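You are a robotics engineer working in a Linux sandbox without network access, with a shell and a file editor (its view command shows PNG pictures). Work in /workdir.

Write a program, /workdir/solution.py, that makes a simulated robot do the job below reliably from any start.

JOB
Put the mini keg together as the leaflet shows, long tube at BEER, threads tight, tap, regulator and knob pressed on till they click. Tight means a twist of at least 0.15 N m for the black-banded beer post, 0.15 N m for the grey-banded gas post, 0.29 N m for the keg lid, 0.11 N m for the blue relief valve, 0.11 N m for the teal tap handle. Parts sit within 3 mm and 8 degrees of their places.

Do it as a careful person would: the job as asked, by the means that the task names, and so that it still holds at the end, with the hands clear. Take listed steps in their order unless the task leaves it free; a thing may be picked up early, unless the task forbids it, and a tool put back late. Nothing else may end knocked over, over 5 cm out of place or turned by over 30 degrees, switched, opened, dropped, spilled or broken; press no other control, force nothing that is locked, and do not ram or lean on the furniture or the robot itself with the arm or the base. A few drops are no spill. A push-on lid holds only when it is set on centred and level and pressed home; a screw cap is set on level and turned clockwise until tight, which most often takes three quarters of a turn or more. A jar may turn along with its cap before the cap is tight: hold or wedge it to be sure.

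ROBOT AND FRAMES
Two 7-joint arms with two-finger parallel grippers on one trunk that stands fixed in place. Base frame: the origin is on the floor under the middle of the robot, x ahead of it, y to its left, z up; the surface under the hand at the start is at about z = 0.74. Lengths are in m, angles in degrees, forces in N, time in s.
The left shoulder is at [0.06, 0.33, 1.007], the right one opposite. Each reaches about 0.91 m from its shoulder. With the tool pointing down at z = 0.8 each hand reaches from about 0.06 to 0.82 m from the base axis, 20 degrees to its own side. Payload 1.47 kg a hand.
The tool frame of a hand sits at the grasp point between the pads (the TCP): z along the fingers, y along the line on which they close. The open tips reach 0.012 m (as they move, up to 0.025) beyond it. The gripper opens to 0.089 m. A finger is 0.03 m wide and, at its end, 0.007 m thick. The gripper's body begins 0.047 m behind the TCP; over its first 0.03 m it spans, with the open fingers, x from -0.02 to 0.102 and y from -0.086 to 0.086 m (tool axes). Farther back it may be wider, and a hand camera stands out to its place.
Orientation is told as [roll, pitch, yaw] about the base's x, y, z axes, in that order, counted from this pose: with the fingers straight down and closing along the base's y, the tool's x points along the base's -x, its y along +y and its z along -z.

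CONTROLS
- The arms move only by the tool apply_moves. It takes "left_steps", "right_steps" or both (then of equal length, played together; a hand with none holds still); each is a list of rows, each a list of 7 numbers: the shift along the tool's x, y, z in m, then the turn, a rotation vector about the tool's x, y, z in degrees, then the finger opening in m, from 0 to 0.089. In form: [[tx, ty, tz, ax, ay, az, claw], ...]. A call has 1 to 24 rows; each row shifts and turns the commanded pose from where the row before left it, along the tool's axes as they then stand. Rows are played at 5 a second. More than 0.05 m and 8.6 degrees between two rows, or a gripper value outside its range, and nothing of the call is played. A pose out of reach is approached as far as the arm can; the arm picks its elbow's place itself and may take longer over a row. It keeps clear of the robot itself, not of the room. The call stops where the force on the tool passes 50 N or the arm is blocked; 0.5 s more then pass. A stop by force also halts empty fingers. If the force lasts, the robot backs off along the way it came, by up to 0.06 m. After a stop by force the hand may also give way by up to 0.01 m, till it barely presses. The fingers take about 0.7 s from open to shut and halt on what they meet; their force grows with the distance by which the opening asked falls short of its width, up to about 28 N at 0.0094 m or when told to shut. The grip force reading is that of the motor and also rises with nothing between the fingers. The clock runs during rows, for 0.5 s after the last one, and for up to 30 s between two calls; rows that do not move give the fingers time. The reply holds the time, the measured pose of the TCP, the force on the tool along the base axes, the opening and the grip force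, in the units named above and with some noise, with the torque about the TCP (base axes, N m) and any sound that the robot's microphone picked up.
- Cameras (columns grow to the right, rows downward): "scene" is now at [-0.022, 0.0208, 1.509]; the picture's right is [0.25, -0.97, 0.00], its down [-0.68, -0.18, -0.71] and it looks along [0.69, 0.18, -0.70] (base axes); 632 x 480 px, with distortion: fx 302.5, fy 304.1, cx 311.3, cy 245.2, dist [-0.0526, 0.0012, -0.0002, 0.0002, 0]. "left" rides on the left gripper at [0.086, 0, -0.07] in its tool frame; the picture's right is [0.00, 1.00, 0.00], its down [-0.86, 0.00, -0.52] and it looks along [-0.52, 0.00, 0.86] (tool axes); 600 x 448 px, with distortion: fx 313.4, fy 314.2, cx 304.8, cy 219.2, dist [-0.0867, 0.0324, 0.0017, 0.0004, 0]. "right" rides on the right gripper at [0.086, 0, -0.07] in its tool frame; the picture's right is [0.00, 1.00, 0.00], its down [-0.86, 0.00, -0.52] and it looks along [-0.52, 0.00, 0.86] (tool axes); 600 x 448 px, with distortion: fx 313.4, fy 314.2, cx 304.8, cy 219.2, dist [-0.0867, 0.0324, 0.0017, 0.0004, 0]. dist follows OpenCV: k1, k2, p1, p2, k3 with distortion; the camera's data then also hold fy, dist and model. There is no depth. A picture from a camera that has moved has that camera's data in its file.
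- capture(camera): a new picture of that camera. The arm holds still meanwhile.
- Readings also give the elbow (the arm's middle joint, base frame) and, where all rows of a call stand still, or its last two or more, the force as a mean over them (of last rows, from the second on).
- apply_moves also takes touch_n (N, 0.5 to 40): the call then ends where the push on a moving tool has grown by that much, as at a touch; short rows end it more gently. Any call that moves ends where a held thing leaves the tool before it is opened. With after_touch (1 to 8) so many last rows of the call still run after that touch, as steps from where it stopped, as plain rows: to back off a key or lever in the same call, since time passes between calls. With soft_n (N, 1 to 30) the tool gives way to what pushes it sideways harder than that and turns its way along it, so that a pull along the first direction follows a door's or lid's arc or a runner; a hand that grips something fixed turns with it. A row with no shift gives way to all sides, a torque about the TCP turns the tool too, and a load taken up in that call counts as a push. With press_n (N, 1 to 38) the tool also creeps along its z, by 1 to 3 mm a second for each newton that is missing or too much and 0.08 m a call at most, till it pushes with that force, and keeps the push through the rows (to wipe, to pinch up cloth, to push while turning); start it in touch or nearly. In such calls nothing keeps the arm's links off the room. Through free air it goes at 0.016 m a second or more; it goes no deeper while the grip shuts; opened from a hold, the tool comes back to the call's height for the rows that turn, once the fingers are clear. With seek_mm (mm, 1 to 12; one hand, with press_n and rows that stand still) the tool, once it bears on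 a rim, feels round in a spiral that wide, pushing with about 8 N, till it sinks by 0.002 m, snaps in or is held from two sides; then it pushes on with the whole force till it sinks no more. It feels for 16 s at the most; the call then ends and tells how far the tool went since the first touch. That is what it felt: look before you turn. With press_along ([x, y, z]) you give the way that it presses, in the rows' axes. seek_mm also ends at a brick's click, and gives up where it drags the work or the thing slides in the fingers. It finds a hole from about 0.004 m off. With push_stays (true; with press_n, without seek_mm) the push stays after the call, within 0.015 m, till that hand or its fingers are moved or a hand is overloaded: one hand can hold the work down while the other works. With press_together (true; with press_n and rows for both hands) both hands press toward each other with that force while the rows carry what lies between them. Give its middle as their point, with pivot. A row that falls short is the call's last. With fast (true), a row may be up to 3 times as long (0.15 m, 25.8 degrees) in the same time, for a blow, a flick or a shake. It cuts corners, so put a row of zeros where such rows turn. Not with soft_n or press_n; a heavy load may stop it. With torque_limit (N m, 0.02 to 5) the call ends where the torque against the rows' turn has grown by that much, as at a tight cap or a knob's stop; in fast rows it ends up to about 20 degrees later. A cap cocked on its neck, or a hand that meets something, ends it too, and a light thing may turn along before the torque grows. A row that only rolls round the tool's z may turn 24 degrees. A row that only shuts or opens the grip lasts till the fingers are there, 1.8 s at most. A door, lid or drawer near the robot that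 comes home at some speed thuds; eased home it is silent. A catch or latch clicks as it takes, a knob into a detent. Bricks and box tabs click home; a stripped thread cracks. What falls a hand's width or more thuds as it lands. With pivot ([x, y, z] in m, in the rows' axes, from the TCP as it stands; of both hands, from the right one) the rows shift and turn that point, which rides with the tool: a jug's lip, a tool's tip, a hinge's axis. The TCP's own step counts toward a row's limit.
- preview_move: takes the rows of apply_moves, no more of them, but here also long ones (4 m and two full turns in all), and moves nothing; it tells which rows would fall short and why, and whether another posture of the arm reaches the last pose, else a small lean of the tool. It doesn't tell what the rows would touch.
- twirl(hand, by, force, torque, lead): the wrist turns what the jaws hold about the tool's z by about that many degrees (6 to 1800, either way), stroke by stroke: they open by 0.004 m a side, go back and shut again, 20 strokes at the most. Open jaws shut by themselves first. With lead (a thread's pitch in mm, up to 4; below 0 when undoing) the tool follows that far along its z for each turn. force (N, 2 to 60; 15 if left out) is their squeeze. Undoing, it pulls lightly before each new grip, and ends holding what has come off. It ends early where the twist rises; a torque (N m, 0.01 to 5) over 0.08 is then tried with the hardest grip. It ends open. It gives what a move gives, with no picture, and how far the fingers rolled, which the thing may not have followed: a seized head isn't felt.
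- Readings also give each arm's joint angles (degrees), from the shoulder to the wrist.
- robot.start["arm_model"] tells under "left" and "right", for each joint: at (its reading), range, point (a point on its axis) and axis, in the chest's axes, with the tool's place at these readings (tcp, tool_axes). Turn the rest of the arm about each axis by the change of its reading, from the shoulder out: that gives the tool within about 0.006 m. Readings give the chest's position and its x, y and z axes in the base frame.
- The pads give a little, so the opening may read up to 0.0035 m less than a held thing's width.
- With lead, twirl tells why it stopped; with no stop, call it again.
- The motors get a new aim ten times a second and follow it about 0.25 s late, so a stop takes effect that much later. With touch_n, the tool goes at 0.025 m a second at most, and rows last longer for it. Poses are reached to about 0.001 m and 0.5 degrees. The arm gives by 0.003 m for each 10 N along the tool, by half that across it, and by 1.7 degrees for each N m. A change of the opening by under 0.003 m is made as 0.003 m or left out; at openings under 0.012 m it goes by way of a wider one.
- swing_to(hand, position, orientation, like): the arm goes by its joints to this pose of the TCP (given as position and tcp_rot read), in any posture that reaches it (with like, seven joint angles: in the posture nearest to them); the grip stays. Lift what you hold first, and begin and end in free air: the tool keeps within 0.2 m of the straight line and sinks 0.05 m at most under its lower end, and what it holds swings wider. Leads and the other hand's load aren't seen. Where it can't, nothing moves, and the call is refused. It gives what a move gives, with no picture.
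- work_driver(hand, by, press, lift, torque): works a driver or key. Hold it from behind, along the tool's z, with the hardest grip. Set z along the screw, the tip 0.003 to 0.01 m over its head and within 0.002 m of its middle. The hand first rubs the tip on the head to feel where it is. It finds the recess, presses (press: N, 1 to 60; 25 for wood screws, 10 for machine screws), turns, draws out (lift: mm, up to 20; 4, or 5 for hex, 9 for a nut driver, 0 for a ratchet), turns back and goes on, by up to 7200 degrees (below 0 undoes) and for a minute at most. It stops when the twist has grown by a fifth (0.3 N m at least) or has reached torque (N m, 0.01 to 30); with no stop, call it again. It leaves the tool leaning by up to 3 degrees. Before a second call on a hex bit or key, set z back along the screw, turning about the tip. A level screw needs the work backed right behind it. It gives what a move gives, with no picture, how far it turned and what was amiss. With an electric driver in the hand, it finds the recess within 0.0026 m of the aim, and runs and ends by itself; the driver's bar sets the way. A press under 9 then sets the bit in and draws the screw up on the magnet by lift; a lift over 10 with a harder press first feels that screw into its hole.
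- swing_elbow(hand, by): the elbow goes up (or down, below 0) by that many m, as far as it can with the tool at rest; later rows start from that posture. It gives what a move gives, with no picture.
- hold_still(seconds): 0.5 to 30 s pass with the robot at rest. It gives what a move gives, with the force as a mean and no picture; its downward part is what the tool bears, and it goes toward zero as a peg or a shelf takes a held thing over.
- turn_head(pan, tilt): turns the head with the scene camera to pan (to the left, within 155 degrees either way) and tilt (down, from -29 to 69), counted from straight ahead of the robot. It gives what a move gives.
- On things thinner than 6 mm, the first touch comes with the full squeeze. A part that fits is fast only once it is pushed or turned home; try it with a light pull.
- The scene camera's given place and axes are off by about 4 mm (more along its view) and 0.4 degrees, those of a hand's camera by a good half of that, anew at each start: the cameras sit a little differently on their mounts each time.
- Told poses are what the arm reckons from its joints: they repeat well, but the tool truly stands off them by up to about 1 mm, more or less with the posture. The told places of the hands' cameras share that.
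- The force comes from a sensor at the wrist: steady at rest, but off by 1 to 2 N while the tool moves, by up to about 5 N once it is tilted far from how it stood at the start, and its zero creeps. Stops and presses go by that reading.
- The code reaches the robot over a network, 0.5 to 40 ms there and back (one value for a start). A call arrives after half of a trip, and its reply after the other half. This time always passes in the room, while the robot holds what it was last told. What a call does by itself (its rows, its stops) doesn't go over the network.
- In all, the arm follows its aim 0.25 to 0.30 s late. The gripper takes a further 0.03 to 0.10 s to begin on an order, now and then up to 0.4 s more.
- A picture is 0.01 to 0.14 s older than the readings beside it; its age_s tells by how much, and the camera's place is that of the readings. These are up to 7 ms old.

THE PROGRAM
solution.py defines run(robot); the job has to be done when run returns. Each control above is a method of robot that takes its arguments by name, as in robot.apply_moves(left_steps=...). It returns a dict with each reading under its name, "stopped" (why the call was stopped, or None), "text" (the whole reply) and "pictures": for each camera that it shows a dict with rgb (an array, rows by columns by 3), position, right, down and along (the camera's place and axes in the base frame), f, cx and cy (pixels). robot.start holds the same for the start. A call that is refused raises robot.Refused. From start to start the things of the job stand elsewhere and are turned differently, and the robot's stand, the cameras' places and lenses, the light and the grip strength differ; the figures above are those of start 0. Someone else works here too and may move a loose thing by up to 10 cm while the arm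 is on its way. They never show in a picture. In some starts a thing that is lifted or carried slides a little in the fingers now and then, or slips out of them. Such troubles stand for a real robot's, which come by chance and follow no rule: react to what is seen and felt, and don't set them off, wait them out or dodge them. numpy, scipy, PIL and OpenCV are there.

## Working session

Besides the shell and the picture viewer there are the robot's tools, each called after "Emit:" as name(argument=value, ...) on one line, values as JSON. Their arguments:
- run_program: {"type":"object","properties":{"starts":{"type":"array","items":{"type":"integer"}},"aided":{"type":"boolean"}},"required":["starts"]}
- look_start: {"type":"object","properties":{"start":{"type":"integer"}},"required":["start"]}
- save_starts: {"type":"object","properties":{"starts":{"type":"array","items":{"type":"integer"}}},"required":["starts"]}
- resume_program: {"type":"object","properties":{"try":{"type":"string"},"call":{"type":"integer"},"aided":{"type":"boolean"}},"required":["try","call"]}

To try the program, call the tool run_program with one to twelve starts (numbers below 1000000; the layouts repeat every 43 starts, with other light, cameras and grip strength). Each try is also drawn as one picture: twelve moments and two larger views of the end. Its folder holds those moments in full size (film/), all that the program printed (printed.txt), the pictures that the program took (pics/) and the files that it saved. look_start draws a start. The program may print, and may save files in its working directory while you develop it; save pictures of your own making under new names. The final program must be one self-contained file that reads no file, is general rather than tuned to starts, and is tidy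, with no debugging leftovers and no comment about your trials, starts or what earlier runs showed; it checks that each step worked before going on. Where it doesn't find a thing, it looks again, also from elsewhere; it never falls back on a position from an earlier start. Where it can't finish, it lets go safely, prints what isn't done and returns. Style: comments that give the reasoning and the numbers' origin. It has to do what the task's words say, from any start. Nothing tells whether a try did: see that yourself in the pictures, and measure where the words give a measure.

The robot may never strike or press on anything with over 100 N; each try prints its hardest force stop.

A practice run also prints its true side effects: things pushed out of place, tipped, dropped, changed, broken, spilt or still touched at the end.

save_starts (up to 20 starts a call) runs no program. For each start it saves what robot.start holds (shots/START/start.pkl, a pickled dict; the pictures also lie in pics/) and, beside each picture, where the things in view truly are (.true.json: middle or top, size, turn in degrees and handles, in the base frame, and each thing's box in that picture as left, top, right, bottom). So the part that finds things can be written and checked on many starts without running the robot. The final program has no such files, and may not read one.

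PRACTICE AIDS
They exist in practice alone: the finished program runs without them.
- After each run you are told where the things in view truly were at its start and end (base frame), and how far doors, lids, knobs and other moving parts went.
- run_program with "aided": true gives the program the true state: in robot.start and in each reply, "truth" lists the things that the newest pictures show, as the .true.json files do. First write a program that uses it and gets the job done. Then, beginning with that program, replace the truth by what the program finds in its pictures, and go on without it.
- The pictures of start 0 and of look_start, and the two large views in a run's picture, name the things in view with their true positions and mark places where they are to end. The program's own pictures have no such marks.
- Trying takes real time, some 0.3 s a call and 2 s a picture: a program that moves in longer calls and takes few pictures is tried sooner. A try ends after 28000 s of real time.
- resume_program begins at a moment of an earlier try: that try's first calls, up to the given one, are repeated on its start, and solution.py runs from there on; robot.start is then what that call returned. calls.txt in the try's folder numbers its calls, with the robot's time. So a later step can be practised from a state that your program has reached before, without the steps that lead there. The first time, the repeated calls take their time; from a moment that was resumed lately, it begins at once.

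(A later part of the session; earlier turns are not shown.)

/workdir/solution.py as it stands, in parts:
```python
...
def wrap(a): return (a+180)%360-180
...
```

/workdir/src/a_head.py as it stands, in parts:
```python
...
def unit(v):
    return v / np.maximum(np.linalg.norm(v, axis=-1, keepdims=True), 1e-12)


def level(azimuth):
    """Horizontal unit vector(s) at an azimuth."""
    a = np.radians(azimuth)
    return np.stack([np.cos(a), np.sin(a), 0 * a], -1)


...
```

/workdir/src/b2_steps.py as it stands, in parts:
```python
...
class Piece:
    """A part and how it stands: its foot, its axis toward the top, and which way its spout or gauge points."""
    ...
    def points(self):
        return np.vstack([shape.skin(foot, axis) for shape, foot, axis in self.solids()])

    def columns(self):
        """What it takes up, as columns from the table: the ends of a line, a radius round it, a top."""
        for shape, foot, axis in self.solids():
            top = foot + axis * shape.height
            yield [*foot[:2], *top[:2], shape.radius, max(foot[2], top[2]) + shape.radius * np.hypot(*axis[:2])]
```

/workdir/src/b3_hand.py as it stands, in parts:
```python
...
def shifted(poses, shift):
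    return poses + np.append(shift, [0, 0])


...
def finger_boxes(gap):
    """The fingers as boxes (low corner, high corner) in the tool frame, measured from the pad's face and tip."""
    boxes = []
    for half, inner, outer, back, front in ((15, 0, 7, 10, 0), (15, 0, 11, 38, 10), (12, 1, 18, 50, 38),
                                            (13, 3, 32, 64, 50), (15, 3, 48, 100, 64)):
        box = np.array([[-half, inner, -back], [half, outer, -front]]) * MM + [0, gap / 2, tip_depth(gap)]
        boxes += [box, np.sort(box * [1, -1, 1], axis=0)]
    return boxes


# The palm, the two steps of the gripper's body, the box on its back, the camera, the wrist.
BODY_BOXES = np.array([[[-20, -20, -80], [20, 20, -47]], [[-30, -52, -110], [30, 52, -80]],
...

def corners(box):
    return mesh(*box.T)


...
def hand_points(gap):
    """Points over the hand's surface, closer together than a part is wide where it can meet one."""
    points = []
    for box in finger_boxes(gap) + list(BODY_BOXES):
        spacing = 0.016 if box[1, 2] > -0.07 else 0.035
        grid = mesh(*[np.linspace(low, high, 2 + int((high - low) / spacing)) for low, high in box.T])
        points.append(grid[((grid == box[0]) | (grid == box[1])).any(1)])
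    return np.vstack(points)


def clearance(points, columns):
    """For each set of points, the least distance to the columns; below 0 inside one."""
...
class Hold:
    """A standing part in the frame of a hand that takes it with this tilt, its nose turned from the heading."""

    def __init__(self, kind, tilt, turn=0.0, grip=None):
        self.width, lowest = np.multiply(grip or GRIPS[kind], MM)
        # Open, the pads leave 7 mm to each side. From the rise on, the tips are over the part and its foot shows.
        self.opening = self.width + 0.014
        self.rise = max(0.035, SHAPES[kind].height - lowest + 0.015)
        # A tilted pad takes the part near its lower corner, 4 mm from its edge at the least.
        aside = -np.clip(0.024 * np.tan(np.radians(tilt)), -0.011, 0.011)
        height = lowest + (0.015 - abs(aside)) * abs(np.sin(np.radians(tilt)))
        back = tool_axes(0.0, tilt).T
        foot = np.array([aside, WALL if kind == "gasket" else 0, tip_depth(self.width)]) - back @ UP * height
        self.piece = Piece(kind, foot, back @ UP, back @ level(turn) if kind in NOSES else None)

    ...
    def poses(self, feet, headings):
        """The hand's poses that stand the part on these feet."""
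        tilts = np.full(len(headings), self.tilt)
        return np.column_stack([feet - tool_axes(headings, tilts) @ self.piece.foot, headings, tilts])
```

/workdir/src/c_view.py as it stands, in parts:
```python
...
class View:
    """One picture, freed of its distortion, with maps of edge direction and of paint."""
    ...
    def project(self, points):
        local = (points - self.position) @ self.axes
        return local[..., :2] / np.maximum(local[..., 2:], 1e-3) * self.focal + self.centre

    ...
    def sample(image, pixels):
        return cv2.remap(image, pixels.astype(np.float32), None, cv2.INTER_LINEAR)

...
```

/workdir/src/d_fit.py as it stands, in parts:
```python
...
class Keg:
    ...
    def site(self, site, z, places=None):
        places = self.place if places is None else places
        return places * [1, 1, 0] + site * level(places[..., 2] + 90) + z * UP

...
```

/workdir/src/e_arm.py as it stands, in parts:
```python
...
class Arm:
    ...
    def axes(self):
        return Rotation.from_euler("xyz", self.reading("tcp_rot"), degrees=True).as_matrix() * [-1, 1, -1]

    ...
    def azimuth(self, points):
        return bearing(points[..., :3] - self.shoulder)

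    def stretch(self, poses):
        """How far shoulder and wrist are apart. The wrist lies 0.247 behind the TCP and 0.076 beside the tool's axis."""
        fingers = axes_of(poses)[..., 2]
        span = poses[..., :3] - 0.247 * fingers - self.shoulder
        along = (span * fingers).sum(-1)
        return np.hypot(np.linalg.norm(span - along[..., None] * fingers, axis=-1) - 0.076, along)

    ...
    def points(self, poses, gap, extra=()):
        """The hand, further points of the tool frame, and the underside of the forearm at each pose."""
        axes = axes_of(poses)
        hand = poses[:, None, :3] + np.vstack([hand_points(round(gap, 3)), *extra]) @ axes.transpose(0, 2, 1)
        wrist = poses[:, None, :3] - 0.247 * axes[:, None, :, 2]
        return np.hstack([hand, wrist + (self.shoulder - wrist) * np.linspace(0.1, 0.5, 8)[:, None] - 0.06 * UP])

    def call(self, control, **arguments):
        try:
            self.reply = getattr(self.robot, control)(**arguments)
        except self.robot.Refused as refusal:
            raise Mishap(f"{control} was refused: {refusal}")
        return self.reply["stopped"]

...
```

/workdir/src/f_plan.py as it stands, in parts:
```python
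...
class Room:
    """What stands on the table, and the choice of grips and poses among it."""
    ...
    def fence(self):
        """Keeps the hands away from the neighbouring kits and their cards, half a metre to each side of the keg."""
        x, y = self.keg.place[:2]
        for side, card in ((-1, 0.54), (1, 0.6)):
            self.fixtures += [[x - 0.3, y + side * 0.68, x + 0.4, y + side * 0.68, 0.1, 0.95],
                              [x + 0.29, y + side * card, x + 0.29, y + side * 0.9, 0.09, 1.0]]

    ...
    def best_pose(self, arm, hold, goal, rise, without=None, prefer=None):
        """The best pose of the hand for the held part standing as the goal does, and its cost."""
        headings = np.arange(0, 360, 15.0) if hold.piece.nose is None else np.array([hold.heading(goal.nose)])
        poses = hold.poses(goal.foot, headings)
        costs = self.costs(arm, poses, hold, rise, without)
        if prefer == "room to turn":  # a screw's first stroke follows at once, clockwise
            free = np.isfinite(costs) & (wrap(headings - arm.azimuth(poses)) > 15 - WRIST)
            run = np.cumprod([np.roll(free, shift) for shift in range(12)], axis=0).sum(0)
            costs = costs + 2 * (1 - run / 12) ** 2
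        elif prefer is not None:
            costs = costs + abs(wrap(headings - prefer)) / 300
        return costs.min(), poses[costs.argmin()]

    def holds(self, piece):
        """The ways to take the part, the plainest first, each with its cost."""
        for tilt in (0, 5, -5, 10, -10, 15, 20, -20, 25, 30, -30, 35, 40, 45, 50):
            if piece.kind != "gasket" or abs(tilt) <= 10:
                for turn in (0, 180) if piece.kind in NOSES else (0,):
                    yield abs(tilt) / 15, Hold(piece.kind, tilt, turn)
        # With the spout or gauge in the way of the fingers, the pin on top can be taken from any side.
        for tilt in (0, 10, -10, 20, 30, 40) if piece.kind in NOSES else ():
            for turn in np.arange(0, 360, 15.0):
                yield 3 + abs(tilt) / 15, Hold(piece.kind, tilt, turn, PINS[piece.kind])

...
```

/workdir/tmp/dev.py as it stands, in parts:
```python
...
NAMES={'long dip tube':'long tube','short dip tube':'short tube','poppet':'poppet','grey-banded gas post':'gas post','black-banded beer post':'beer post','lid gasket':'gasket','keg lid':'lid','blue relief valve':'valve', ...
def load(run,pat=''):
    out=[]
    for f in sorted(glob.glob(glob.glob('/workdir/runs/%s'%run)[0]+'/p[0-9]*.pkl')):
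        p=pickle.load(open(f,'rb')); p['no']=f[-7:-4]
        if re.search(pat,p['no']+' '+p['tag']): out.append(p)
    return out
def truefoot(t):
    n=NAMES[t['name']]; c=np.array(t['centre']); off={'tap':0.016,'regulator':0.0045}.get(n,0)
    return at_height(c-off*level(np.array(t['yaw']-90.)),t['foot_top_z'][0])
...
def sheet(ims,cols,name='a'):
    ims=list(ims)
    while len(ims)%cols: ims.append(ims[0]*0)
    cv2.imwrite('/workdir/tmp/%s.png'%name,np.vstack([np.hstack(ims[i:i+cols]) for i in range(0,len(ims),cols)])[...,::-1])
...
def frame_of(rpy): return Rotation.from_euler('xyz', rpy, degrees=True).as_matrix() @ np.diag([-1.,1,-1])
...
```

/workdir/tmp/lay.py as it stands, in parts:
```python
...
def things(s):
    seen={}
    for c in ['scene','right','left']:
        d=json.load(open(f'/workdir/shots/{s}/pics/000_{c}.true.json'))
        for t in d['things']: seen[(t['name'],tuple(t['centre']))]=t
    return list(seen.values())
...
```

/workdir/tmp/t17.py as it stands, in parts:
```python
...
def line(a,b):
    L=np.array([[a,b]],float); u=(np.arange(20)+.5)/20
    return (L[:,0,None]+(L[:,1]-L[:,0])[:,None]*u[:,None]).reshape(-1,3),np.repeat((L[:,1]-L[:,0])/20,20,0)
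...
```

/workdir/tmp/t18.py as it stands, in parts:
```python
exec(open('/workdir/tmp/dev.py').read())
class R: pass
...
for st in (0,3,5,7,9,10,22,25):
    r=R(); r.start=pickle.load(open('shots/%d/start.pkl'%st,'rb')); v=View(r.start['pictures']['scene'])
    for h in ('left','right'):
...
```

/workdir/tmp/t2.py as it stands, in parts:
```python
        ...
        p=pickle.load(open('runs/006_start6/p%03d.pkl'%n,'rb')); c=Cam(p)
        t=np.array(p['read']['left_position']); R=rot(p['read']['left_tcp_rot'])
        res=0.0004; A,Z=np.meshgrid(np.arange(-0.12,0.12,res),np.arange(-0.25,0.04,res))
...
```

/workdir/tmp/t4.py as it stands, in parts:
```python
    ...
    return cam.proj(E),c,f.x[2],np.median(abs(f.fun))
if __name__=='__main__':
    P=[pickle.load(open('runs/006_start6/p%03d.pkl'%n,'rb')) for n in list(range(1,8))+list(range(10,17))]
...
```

View /workdir/tmp/a.png

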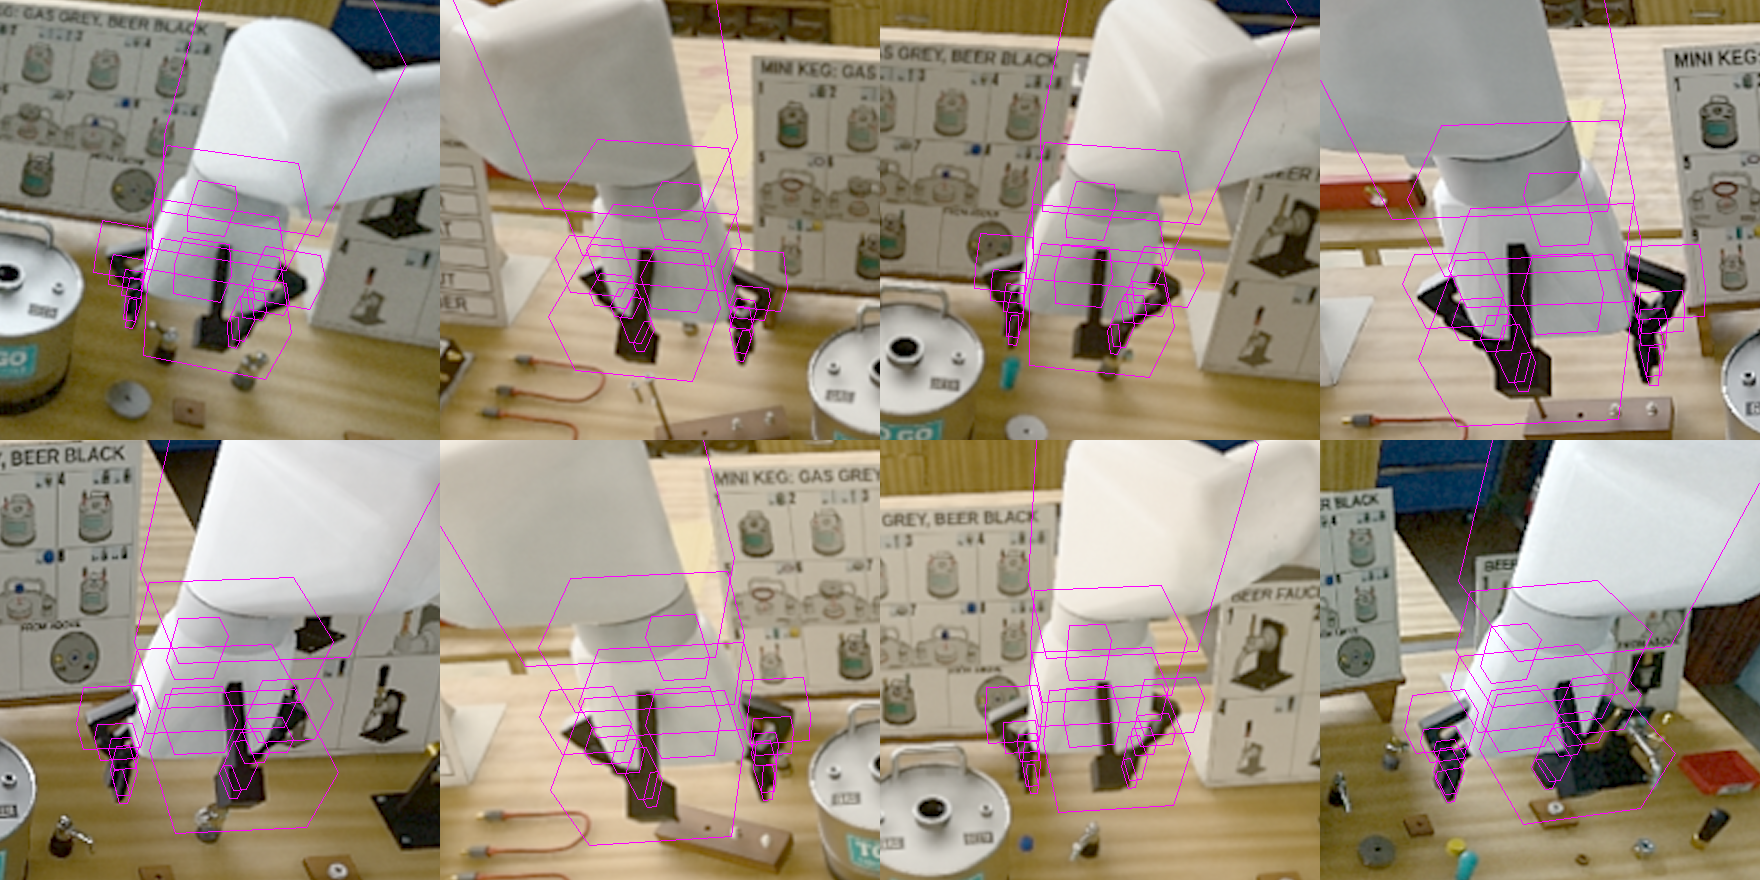

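```bash
cd /workdir && cat > tmp/run_hand.py <<'E'

import pickle
def run(robot):
    L,R=Arm(robot,'left'),Arm(robot,'right')
    def go(a,p):
        p=np.array(p,float); p[3]=a.azimuth(p)+wrap(p[3]-a.azimuth(p)); a.line(p,0.06,18,settle=2,fast=True); print(a.side,a.pose,p)
    L.claw=0.04
    p=R.pose; go(R,[p[0],p[1],1.12,p[3],0]); go(R,[0.42,-0.3,1.12,90,0]); p=L.pose; go(L,[p[0],p[1],1.12,p[3],0])
    go(L,[0.45,0.12,1.03,0,0])
    go(R,[0.45,-0.14,1.12,90,60]); go(R,[0.45,-0.11,1.06,90,100]); go(R,[0.45,-0.10,1.08,90,118])
    for i,h in enumerate((0,-45,-90,90)):
        go(L,[0.45,0.14,1.03,h,0]); 
        p=robot.capture(camera='right')['pictures']['right']; p=dict(p); p['read']={k:v for k,v in L.reply.items() if k not in ('pictures','truth')}; p['tag']='hand'; p['cam']='right'
        pickle.dump(p,open('p%03d.pkl'%(i+1),'wb'))
E
cat src/[a-f]*.py tmp/run_hand.py > solution.py
```

```text
(no output)
```

Emit:
run_program(starts=[2], aided=true)

```text
start 2: the program ran to its end; ended at 20 s after 15 calls; force stops 0; side effects: none; picture: runs/016_start2/film.png
truly, at the start (base frame, m): long dip tube middle [0.696, 0.306, 0.82], turned -101.0 degrees; poppet middle [0.678, 0.212, 0.772], turned -101.0 degrees; short dip tube middle [0.667, 0.102, 0.759], turned -91.0 degrees; poppet middle [0.669, 0.165, 0.772], turned -101.0 degrees; lid gasket middle [0.562, 0.207, 0.743], turned -52.0 degrees; black-banded beer post middle [0.814, 0.259, 0.76], turned 111.0 degrees; black beer tap middle [0.754, -0.206, 0.772], turned 123.0 degrees; grey-banded gas post middle [0.554, 0.106, 0.76], turned 50.0 degrees; grey gas regulator middle [0.711, -0.399, 0.772], turned -54.0 degrees; keg lid middle [0.621, -0.209, 0.749], turned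 -111.0 degrees; blue relief valve middle [0.48, 0.003, 0.75], turned 71.0 degrees; teal tap handle middle [0.457, -0.095, 0.767], turned -50.0 degrees; yellow pressure knob middle [0.527, -0.414, 0.747], turned 106.0 degrees; mini keg middle [0.65, -0.05, 0.843], turned -90.0 degrees; valve rest middle [0.62, -0.32, 0.745], turned -90.0 degrees; tube stand middle [0.683, 0.235, 0.754], turned -101.0 degrees
truly, at the end (base frame, m): long dip tube middle [0.696, 0.306, 0.82], turned -101.0 degrees; poppet middle [0.678, 0.212, 0.772], turned -101.0 degrees; short dip tube middle [0.667, 0.102, 0.759], turned -91.0 degrees; poppet middle [0.669, 0.165, 0.772], turned -101.0 degrees; lid gasket middle [0.562, 0.207, 0.743], turned -52.0 degrees; black-banded beer post middle [0.814, 0.259, 0.76], turned 111.0 degrees; black beer tap middle [0.754, -0.206, 0.772], turned 123.0 degrees; grey-banded gas post middle [0.554, 0.106, 0.76], turned 50.0 degrees; grey gas regulator middle [0.711, -0.399, 0.772], turned -54.0 degrees; keg lid middle [0.621, -0.209, 0.749], turned -111.0 degrees; blue relief valve middle [0.48, 0.003, 0.75], turned 71.0 degrees; teal tap handle middle [0.457, -0.095, 0.767], turned -50.0 degrees; mini keg middle [0.65, -0.05, 0.843], turned -90.0 degrees; tube stand middle [0.683, 0.235, 0.754], turned -101.0 degrees; blue gas hose middle [0.495, 0.459, 0.744]; valve rest middle [0.62, -0.32, 0.745], turned -90.0 degrees
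right [ 4.22300000e-01 -1.88900000e-01  1.11990000e+00  1.80000175e+02
 -1.00000152e-01] [  0.4229  -0.1888   1.12   180.       0.    ]
right [ 0.4203     -0.3006      1.1198     90.00034907  0.10000061] [ 0.42 -0.3   1.12 90.    0.  ]
left [ 4.4240e-01  1.3570e-01  1.1205e+00 -1.7990e+02 -1.0000e-01] [ 4.426e-01  1.358e-01  1.120e+00 -1.799e+02  0.000e+00]
left [ 4.49600000e-01  1.20000000e-01  1.03000000e+00 -3.49065496e-04
 -2.00000305e-01] [ 4.50000000e-01  1.20000000e-01  1.03000000e+00 -3.55271368e-15
  0.00000000e+00]
right [ 0.45       -0.1396      1.1199     90.17267929 59.70015206] [ 0.45 -0.14  1.12 90.   60.  ]
right [ 0.4504     -0.1096      1.0599     89.87570475 99.9961798 ] [  0.45  -0.11   1.06  90.   100.  ]
right [ 4.49700000e-01 -1.00600000e-01  1.07990000e+00  9.00692472e+01
  1.17798704e+02] [ 4.50e-01 -1.00e-01  1.08e+00  9.00e+01  1.18e+02]
left [ 0.4507      0.1398      1.0292     -0.2005236   0.30000046] [4.50000000e-01 1.40000000e-01 1.03000000e+00 3.55271368e-15
 0.00000000e+00]
left [  0.4497       0.14         1.0307     -44.89982547  -0.10000015] [  0.45   0.14   1.03 -45.     0.  ]
left [  0.4506       0.1396       1.0296     -89.99982547  -0.10000015] [  0.45   0.14   1.03 -90.     0.  ]
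left [ 0.4497      0.141       1.0302     90.10069813 -0.20000122] [ 0.45  0.14  1.03 90.    0.  ]
```

```bash
cd /workdir && cat > tmp/t19.py <<'E'
exec(open('/workdir/tmp/dev.py').read())
ims=[]
for p in load('016_start2'):
    v=View(p); r=p['read']; R=frame_of(r['left_tcp_rot']); o=np.array(r['left_position'])
    # rectify onto the vertical plane through the tool axis that faces the camera
    u=np.arange(-0.15,0.15,0.0005); w=np.arange(0.32,-0.04,-0.0005); U,W=np.meshgrid(u,w)
    P=o+U[...,None]*np.array([1.,0,0])+W[...,None]*UP
    im=v.sample(v.rgb,v.project(P)); im=np.ascontiguousarray((255*np.clip(im/255,0,1)**0.6).astype(np.uint8))
    for a in range(-140,150,20):
        x=int((a/1000+0.15)/0.0005); cv2.line(im,(x,0),(x,720),(255,0,255) if a==0 else (0,255,255),1) if a%40==0 else 0; cv2.putText(im,str(a),(x-8,715),0,0.3,(255,255,0))
    for a in range(-20,320,20):
        y=int((0.32-a/1000)/0.0005); cv2.line(im,(0,y),(600,y),(0,255,255),1) if a%40==0 else 0; cv2.putText(im,str(a),(0,y),0,0.35,(255,255,0))
    ims.append(im); print(v.position-o)
sheet(ims[:3],3)
E
python3 tmp/t19.py
```

```text
[ 0.0004 -0.3424  0.0947]
[ 0.0014 -0.3428  0.0932]
[ 0.0005 -0.3424  0.0943]
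[ 0.0014 -0.3438  0.0937]
```

View /workdir/tmp/a.png

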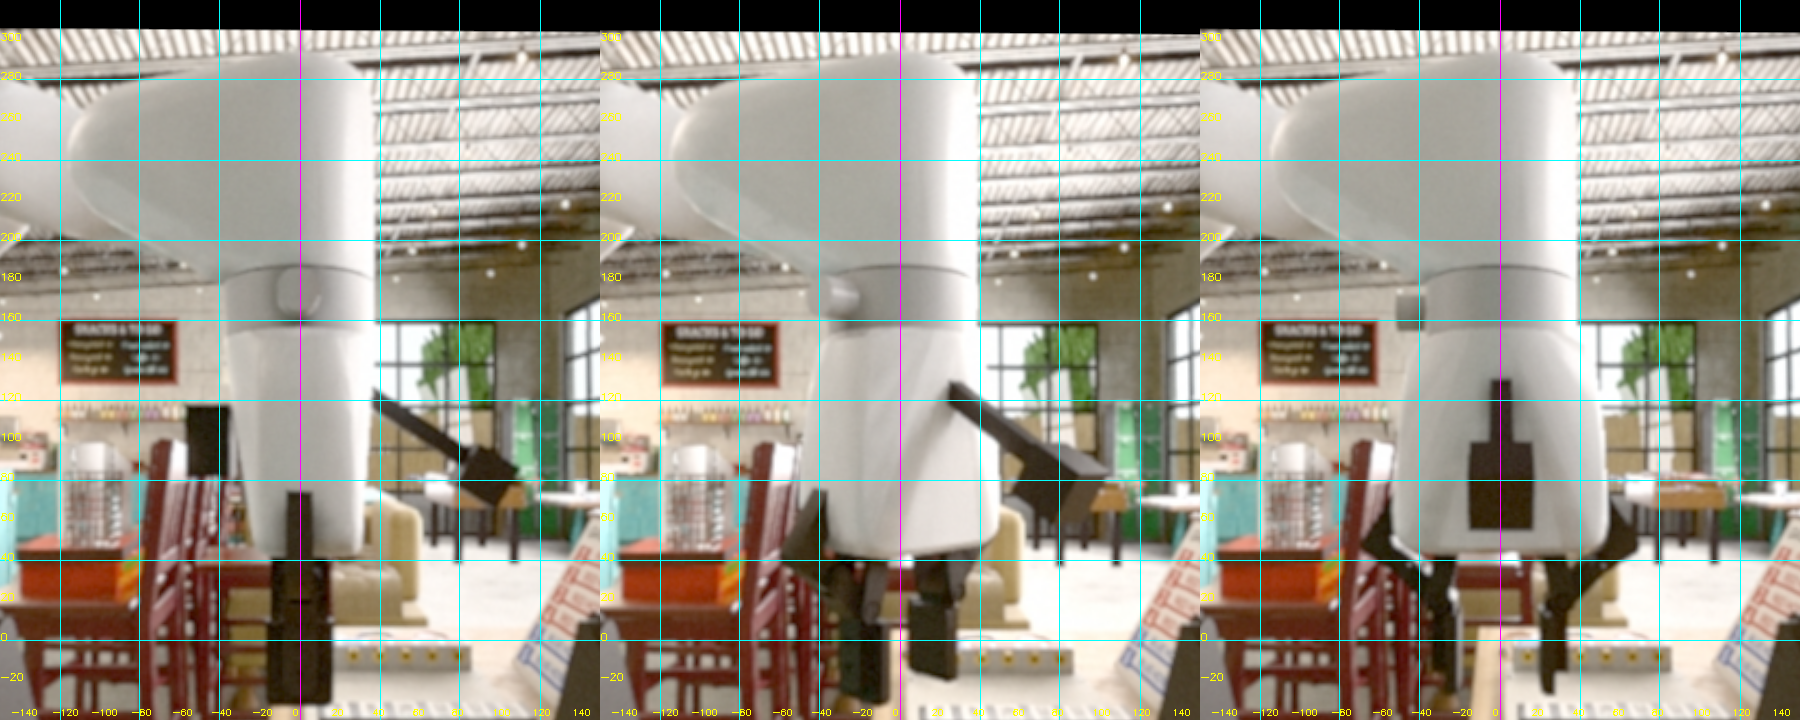

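```bash
cd /workdir && sed -i 's/sheet(ims\[:3\],3)/sheet([i[300:,100:500] for i in ims[3:]+ims[1:2]],2)/' tmp/t19.py && python3 tmp/t19.py >/dev/null
```

```text
(no output)
```

View /workdir/tmp/a.png

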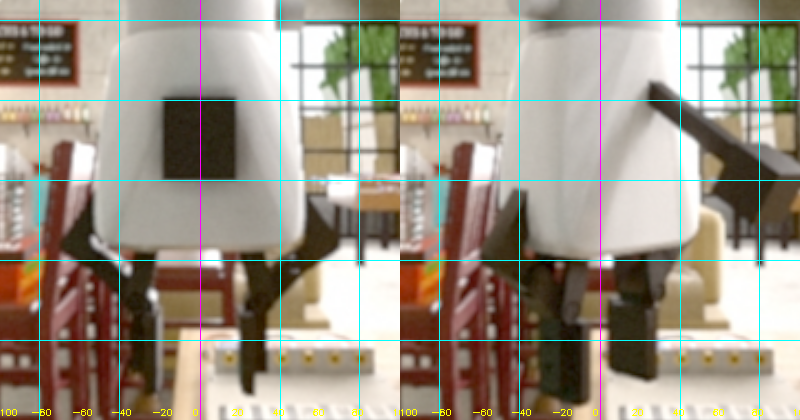

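```bash
cd /workdir && python3 - <<'E'
s=open('src/b3_hand.py').read()
a=s.index('    for half, inner'); b=s.index('        box = np.array([[-half')
s=s[:a]+'''    for half, inner, outer, back, front in ((15, 0, 7, 10, 0), (15, 0, 11, 38, 10), (14, 1, 22, 48, 38),
                                            (14, 3, 36, 59, 48), (10, 3, 49, 85, 59)):
'''+s[b:]
a=s.index('# The palm'); b=s.index('def corners')
s=s[:a]+'''# The gripper's body in two steps, the box on its back, the camera and its bracket, the round wrist as a cross.
BODY_BOXES = np.array([[[-23, -53, -85], [23, 53, -46]], [[-30, -50, -180], [30, 50, -85]],
                       [[-55, -16, -118], [-30, 16, -80]], [[76, -14, -97], [110, 14, -64]],
                       [[40, -6, -120], [76, 6, -96]], [[-39, -16, -290], [39, 16, -130]],
                       [[-28, -30, -290], [28, 30, -180]]]) * MM


'''+s[b:]
s=s.replace("spacing = 0.016 if box[1, 2] > -0.07 else 0.035","spacing = 0.016 if box[1, 2] > -0.07 else 0.028")
s=s.replace("def __init__(self, kind, tilt, turn=0.0, grip=None):","def __init__(self, kind, tilt, turn=0.0, grip=None, slack=0.007):").replace("self.opening = self.width + 0.014","self.opening = self.width + 2 * slack").replace("Open, the pads leave 7 mm to each side.","Open, the pads leave the slack to each side.")
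open('src/b3_hand.py','w').write(s)
s=open('src/e_arm.py').read()
a=s.index('        wrist = poses[:, None'); b=s.index('    def call(')
s=s[:a]+'''        fingers = axes[:, :, 2]
        back = self.shoulder - poses[:, :3] + 0.247 * fingers
        wrist = self.shoulder - back + 0.076 * unit(back - fingers * (back * fingers).sum(1, keepdims=True))
        # The forearm is 45 mm in radius; the elbow lies at least 60 mm over the middle of the line to the shoulder.
        spine = wrist[:, None] + (self.shoulder + 0.12 * UP - wrist)[:, None] * np.linspace(0, 0.5, 8)[:, None]
        across = unit(np.cross(back, UP))[:, None]
        return np.hstack([hand] + [spine + 0.045 * (across * np.sin(a) - UP * np.cos(a)) for a in (-1.4, -0.7, 0, 0.7, 1.4)])

'''+s[b:]
open('src/e_arm.py','w').write(s)
s=open('src/f_plan.py').read()
s=s.replace("np.arange(0, 360, 15.0) if hold.piece.nose is None","np.arange(0, 360, 7.5) if hold.piece.nose is None").replace("for shift in range(12)]","for shift in range(24)]").replace("run / 12","run / 24")
s=s.replace("35, 40, 45, 50):","35, 40, 45, 50, 55):").replace("(0, 10, -10, 20, 30, 40) if","(0, 10, -10, 20, 30, 40, 50) if")
open('src/f_plan.py','w').write(s)
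E
(python3 tmp/t15.py 0 16 > /tmp/a.txt & python3 tmp/t15.py 16 32 > /tmp/b.txt; wait; cat /tmp/a.txt /tmp/b.txt | grep -v "s $")
```

```text
1 L0.41[ 0.257 -0.004 -1.5  ] [0.6  0.05] 6s beer p:r55/6.5(320,320)[ 0.174 -0.031]
3 L0.37[ 0.21   0.037 -7.   ] [0.55 0.05] 60s !!no grip reaches the tap [ 0.1442 -0.068 ] nose -61.0
4 L0.35[ 0.217 -0.068  3.5  ] [0.55 0.  ] 7s tap:r30/5.1p[ 0.0259 -0.1473]
11 L0.34[0.207 0.008 9.5  ] [0.65 0.1 ] 14s tap:r0/0.8*[ 0.0569 -0.1748] regula:r50/7.2p[ 0.1409 -0.2655]
13 L0.45[0.223 0.057 2.   ] [0.6  0.05] 13s !!no grip reaches the lid [ 0.157 -0.041] nose False
18 L0.43[0.253 0.044 2.5  ] [ 0.55 -0.05] 7s tap:r30/6.1p[ 0.0353 -0.1419]
25 L0.16[ 0.219 -0.061  3.5  ] [0.55 0.  ] 52s !!no grip reaches the regulator [ 0.2115 -0.2225] nose 174.0
26 L0.33[ 0.201 -0.031 -4.   ] [0.65 0.  ] 16s tap:r-5/2.5*[ 0.1073 -0.1507] regula:r15/5.6[ 0.0382 -0.1765]
28 L0.31[ 0.203 -0.002  5.5  ] [ 0.55 -0.1 ] 7s lid:r35/5.2(320,320)[ 0.152 -0.107]
```

```bash
cd /workdir && cat > tmp/t20.py <<'E'
exec(open('/workdir/tmp/dev.py').read())
sys.path.insert(0,'tmp'); from lay import things
class R: pass
def mkroom(st):
    T=things(st); k=[t for t in T if t['name']=='mini keg']
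    r=R(); r.start=pickle.load(open('shots/%d/start.pkl'%st,'rb')); arms=[Arm(r,'right'),Arm(r,'left')]
    room=Room(arms); room.keg.place=np.array([*k[0]['centre'][:2],0.]); room.fence()
    room.leaflet.fit([View(r.start['pictures']['scene'])],room.keg.place+[0.215,0,0],0.064,12)
    for t in T:
        if t['name'] in NAMES and not t['tilt']: n=NAMES[t['name']]; room.loose.append(Piece(n,truefoot(t),UP,level(t['yaw']-90.) if n in NOSES else None))
    return room
if __name__=='__main__':
  for st,kind in ((3,'tap'),(13,'lid'),(1,'beer post')):
    room=mkroom(st); order=[s.kind for s in STEPS]; room.loose=[p for p in room.loose if order.index(p.kind)>=order.index(kind)]
    P=[p for p in room.loose if p.kind==kind][0]; print(st,[(p.kind,(p.foot-room.keg.site(0,0))[:2].round(3).tolist()) for p in room.loose])
    for slack in (0.007,0.003):
      for tilt in (0,20,30,40,50,55,60):
        h=Hold(kind,tilt,0,PINS.get(kind),slack); H=np.arange(0,360,2.5); poses=h.poses(P.foot,H); o=[]
        for arm in room.arms:
            pts=arm.points(poses,h.opening); ck=clearance(pts,list(room.keg.columns())); cl=room.leaflet.clearance(pts); c=room.clearance(pts,P); c[arm.stretch(shifted(poses,UP*.035))>REACH]=-1; i=c.argmax()
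            o.append('%s h%.0f c%.1f keg%.1f leaf%.1f'%(arm.side[0],H[i],c[i]*1000,ck[i]*1000,cl[i]*1000))
        print('  ',slack,tilt,o)
E
python3 tmp/t20.py
```

```text
3 [('tap', [0.144, -0.068]), ('regulator', [0.157, -0.307]), ('handle', [0.114, -0.153]), ('knob', [-0.187, -0.215])]
   0.007 0 ['r h295 c2.5 keg2.5 leaf2.9', 'l h0 c-1000.0 keg-7.0 leaf-29.5']
   0.007 20 ['r h85 c-1.9 keg-1.1 leaf-1.9', 'l h265 c-11.1 keg-11.1 leaf-0.6']
   0.007 30 ['r h75 c0.9 keg1.1 leaf0.9', 'l h48 c-12.0 keg-12.0 leaf17.2']
   0.007 40 ['r h70 c2.8 keg2.8 leaf2.9', 'l h50 c-10.0 keg-10.0 leaf19.4']
   0.007 50 ['r h68 c4.7 keg4.7 leaf5.6', 'l h50 c-7.8 keg-7.8 leaf22.0']
   0.007 55 ['r h68 c5.8 keg6.5 leaf5.8', 'l h50 c-7.8 keg-7.8 leaf22.8']
   0.007 60 ['r h68 c6.8 keg8.3 leaf6.8', 'l h48 c-9.7 keg-9.7 leaf27.1']
   0.003 0 ['r h295 c2.5 keg2.5 leaf5.8', 'l h0 c-1000.0 keg-7.0 leaf-29.5']
   0.003 20 ['r h88 c0.9 keg1.2 leaf0.9', 'l h255 c-11.3 keg-11.3 leaf0.1']
   0.003 30 ['r h78 c3.0 keg3.4 leaf3.0', 'l h252 c-9.8 keg-9.8 leaf-3.3']
   0.003 40 ['r h70 c6.3 keg6.6 leaf6.3', 'l h252 c-7.2 keg-6.6 leaf-7.2']
   0.003 50 ['r h68 c8.5 keg8.5 leaf8.9', 'l h50 c-3.8 keg-3.8 leaf24.9']
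   0.003 55 ['r h68 c9.7 keg10.2 leaf9.7', 'l h50 c-3.8 keg-3.8 leaf25.7']
   0.003 60 ['r h68 c10.3 keg11.9 leaf10.3', 'l h48 c-5.7 keg-5.7 leaf30.4']
13 [('tap', [0.176, -0.124]), ('regulator', [0.04, -0.215]), ('lid', [0.157, -0.041]), ('valve', [0.094, -0.172]), ('handle', [-0.155, 0.04]), ('knob', [-0.171, -0.257])]
   0.007 0 ['r h0 c-1000.0 keg-2.0 leaf-40.4', 'l h0 c-1000.0 keg-2.0 leaf-40.4']
   0.007 20 ['r h35 c-18.8 keg-18.8 leaf7.5', 'l h298 c-18.8 keg-18.8 leaf-5.7']
   0.007 30 ['r h80 c-21.0 keg-21.0 leaf-11.1', 'l h32 c-29.4 keg-29.4 leaf28.2']
   0.007 40 ['r h85 c-12.1 keg-11.2 leaf-12.1', 'l h272 c-31.9 keg-31.9 leaf-15.4']
   0.007 50 ['r h82 c-8.8 keg-8.5 leaf-8.8', 'l h270 c-30.0 keg-30.0 leaf-17.9']
   0.007 55 ['r h82 c-8.0 keg-5.7 leaf-8.0', 'l h270 c-30.0 keg-30.0 leaf-18.1']
   0.007 60 ['r h82 c-7.8 keg-2.9 leaf-7.3', 'l h270 c-30.0 keg-30.0 leaf-18.2']
   0.003 0 ['r h0 c-1000.0 keg-2.0 leaf-40.4', 'l h0 c-1000.0 keg-2.0 leaf-40.4']
   0.003 20 ['r h35 c-17.9 keg-17.9 leaf7.5', 'l h295 c-17.5 keg-17.5 leaf-4.0']
   0.003 30 ['r h80 c-17.5 keg-17.5 leaf-7.4', 'l h295 c-26.6 keg-26.6 leaf-0.5']
   0.003 40 ['r h88 c-9.6 keg-8.3 leaf-9.6', 'l h272 c-27.9 keg-27.9 leaf-11.4']
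   0.003 50 ['r h82 c-6.1 keg-6.1 leaf-5.1', 'l h270 c-26.0 keg-26.0 leaf-13.9']
   0.003 55 ['r h82 c-7.8 keg-3.5 leaf-4.3', 'l h270 c-26.0 keg-26.0 leaf-14.0']
   0.003 60 ['r h82 c-8.7 keg-0.9 leaf-3.6', 'l h270 c-26.0 keg-26.0 leaf-14.2']
1 [('gasket', [-0.04, 0.194]), ('beer post', [0.174, -0.031]), ('tap', [0.06, -0.157]), ('regulator', [0.01, -0.183]), ('lid', [0.173, -0.173]), ('valve', [-0.174, -0.255]), ('handle', [0.085, -0.271]), ('knob', [-0.109, -0.29])]
   0.007 0 ['r h0 c-1000.0 keg15.0 leaf-24.6', 'l h0 c-1000.0 keg15.0 leaf-24.6']
   0.007 20 ['r h0 c-1000.0 keg-19.0 leaf19.0', 'l h312 c-11.3 keg-11.3 leaf32.1']
   0.007 30 ['r h70 c-8.4 keg-8.4 leaf21.0', 'l h282 c-6.0 keg-6.0 leaf18.6']
   0.007 40 ['r h80 c-2.1 keg-2.1 leaf17.8', 'l h278 c-5.0 keg-5.0 leaf18.1']
   0.007 50 ['r h82 c1.0 keg1.0 leaf17.5', 'l h275 c-3.9 keg-3.9 leaf17.9']
   0.007 55 ['r h85 c7.0 keg7.0 leaf16.2', 'l h275 c-4.3 keg-4.3 leaf18.4']
   0.007 60 ['r h85 c10.3 keg10.5 leaf16.4', 'l h272 c-1.7 keg-1.7 leaf16.8']
   0.003 0 ['r h0 c-1000.0 keg15.0 leaf-24.6', 'l h0 c-1000.0 keg15.0 leaf-24.6']
   0.003 20 ['r h0 c-1000.0 keg-19.0 leaf19.0', 'l h312 c-11.3 keg-11.3 leaf32.1']
   0.003 30 ['r h70 c-4.4 keg-4.4 leaf24.7', 'l h282 c-2.0 keg-2.0 leaf22.5']
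   0.003 40 ['r h80 c1.8 keg1.8 leaf21.7', 'l h278 c-1.0 keg-1.0 leaf22.0']
   0.003 50 ['r h82 c4.4 keg4.4 leaf21.5', 'l h275 c0.1 keg0.1 leaf21.8']
   0.003 55 ['r h85 c9.6 keg9.6 leaf20.1', 'l h275 c-0.3 keg-0.3 leaf22.3']
   0.003 60 ['r h85 c10.3 keg12.6 leaf20.4', 'l h272 c2.4 keg2.4 leaf20.8']
```

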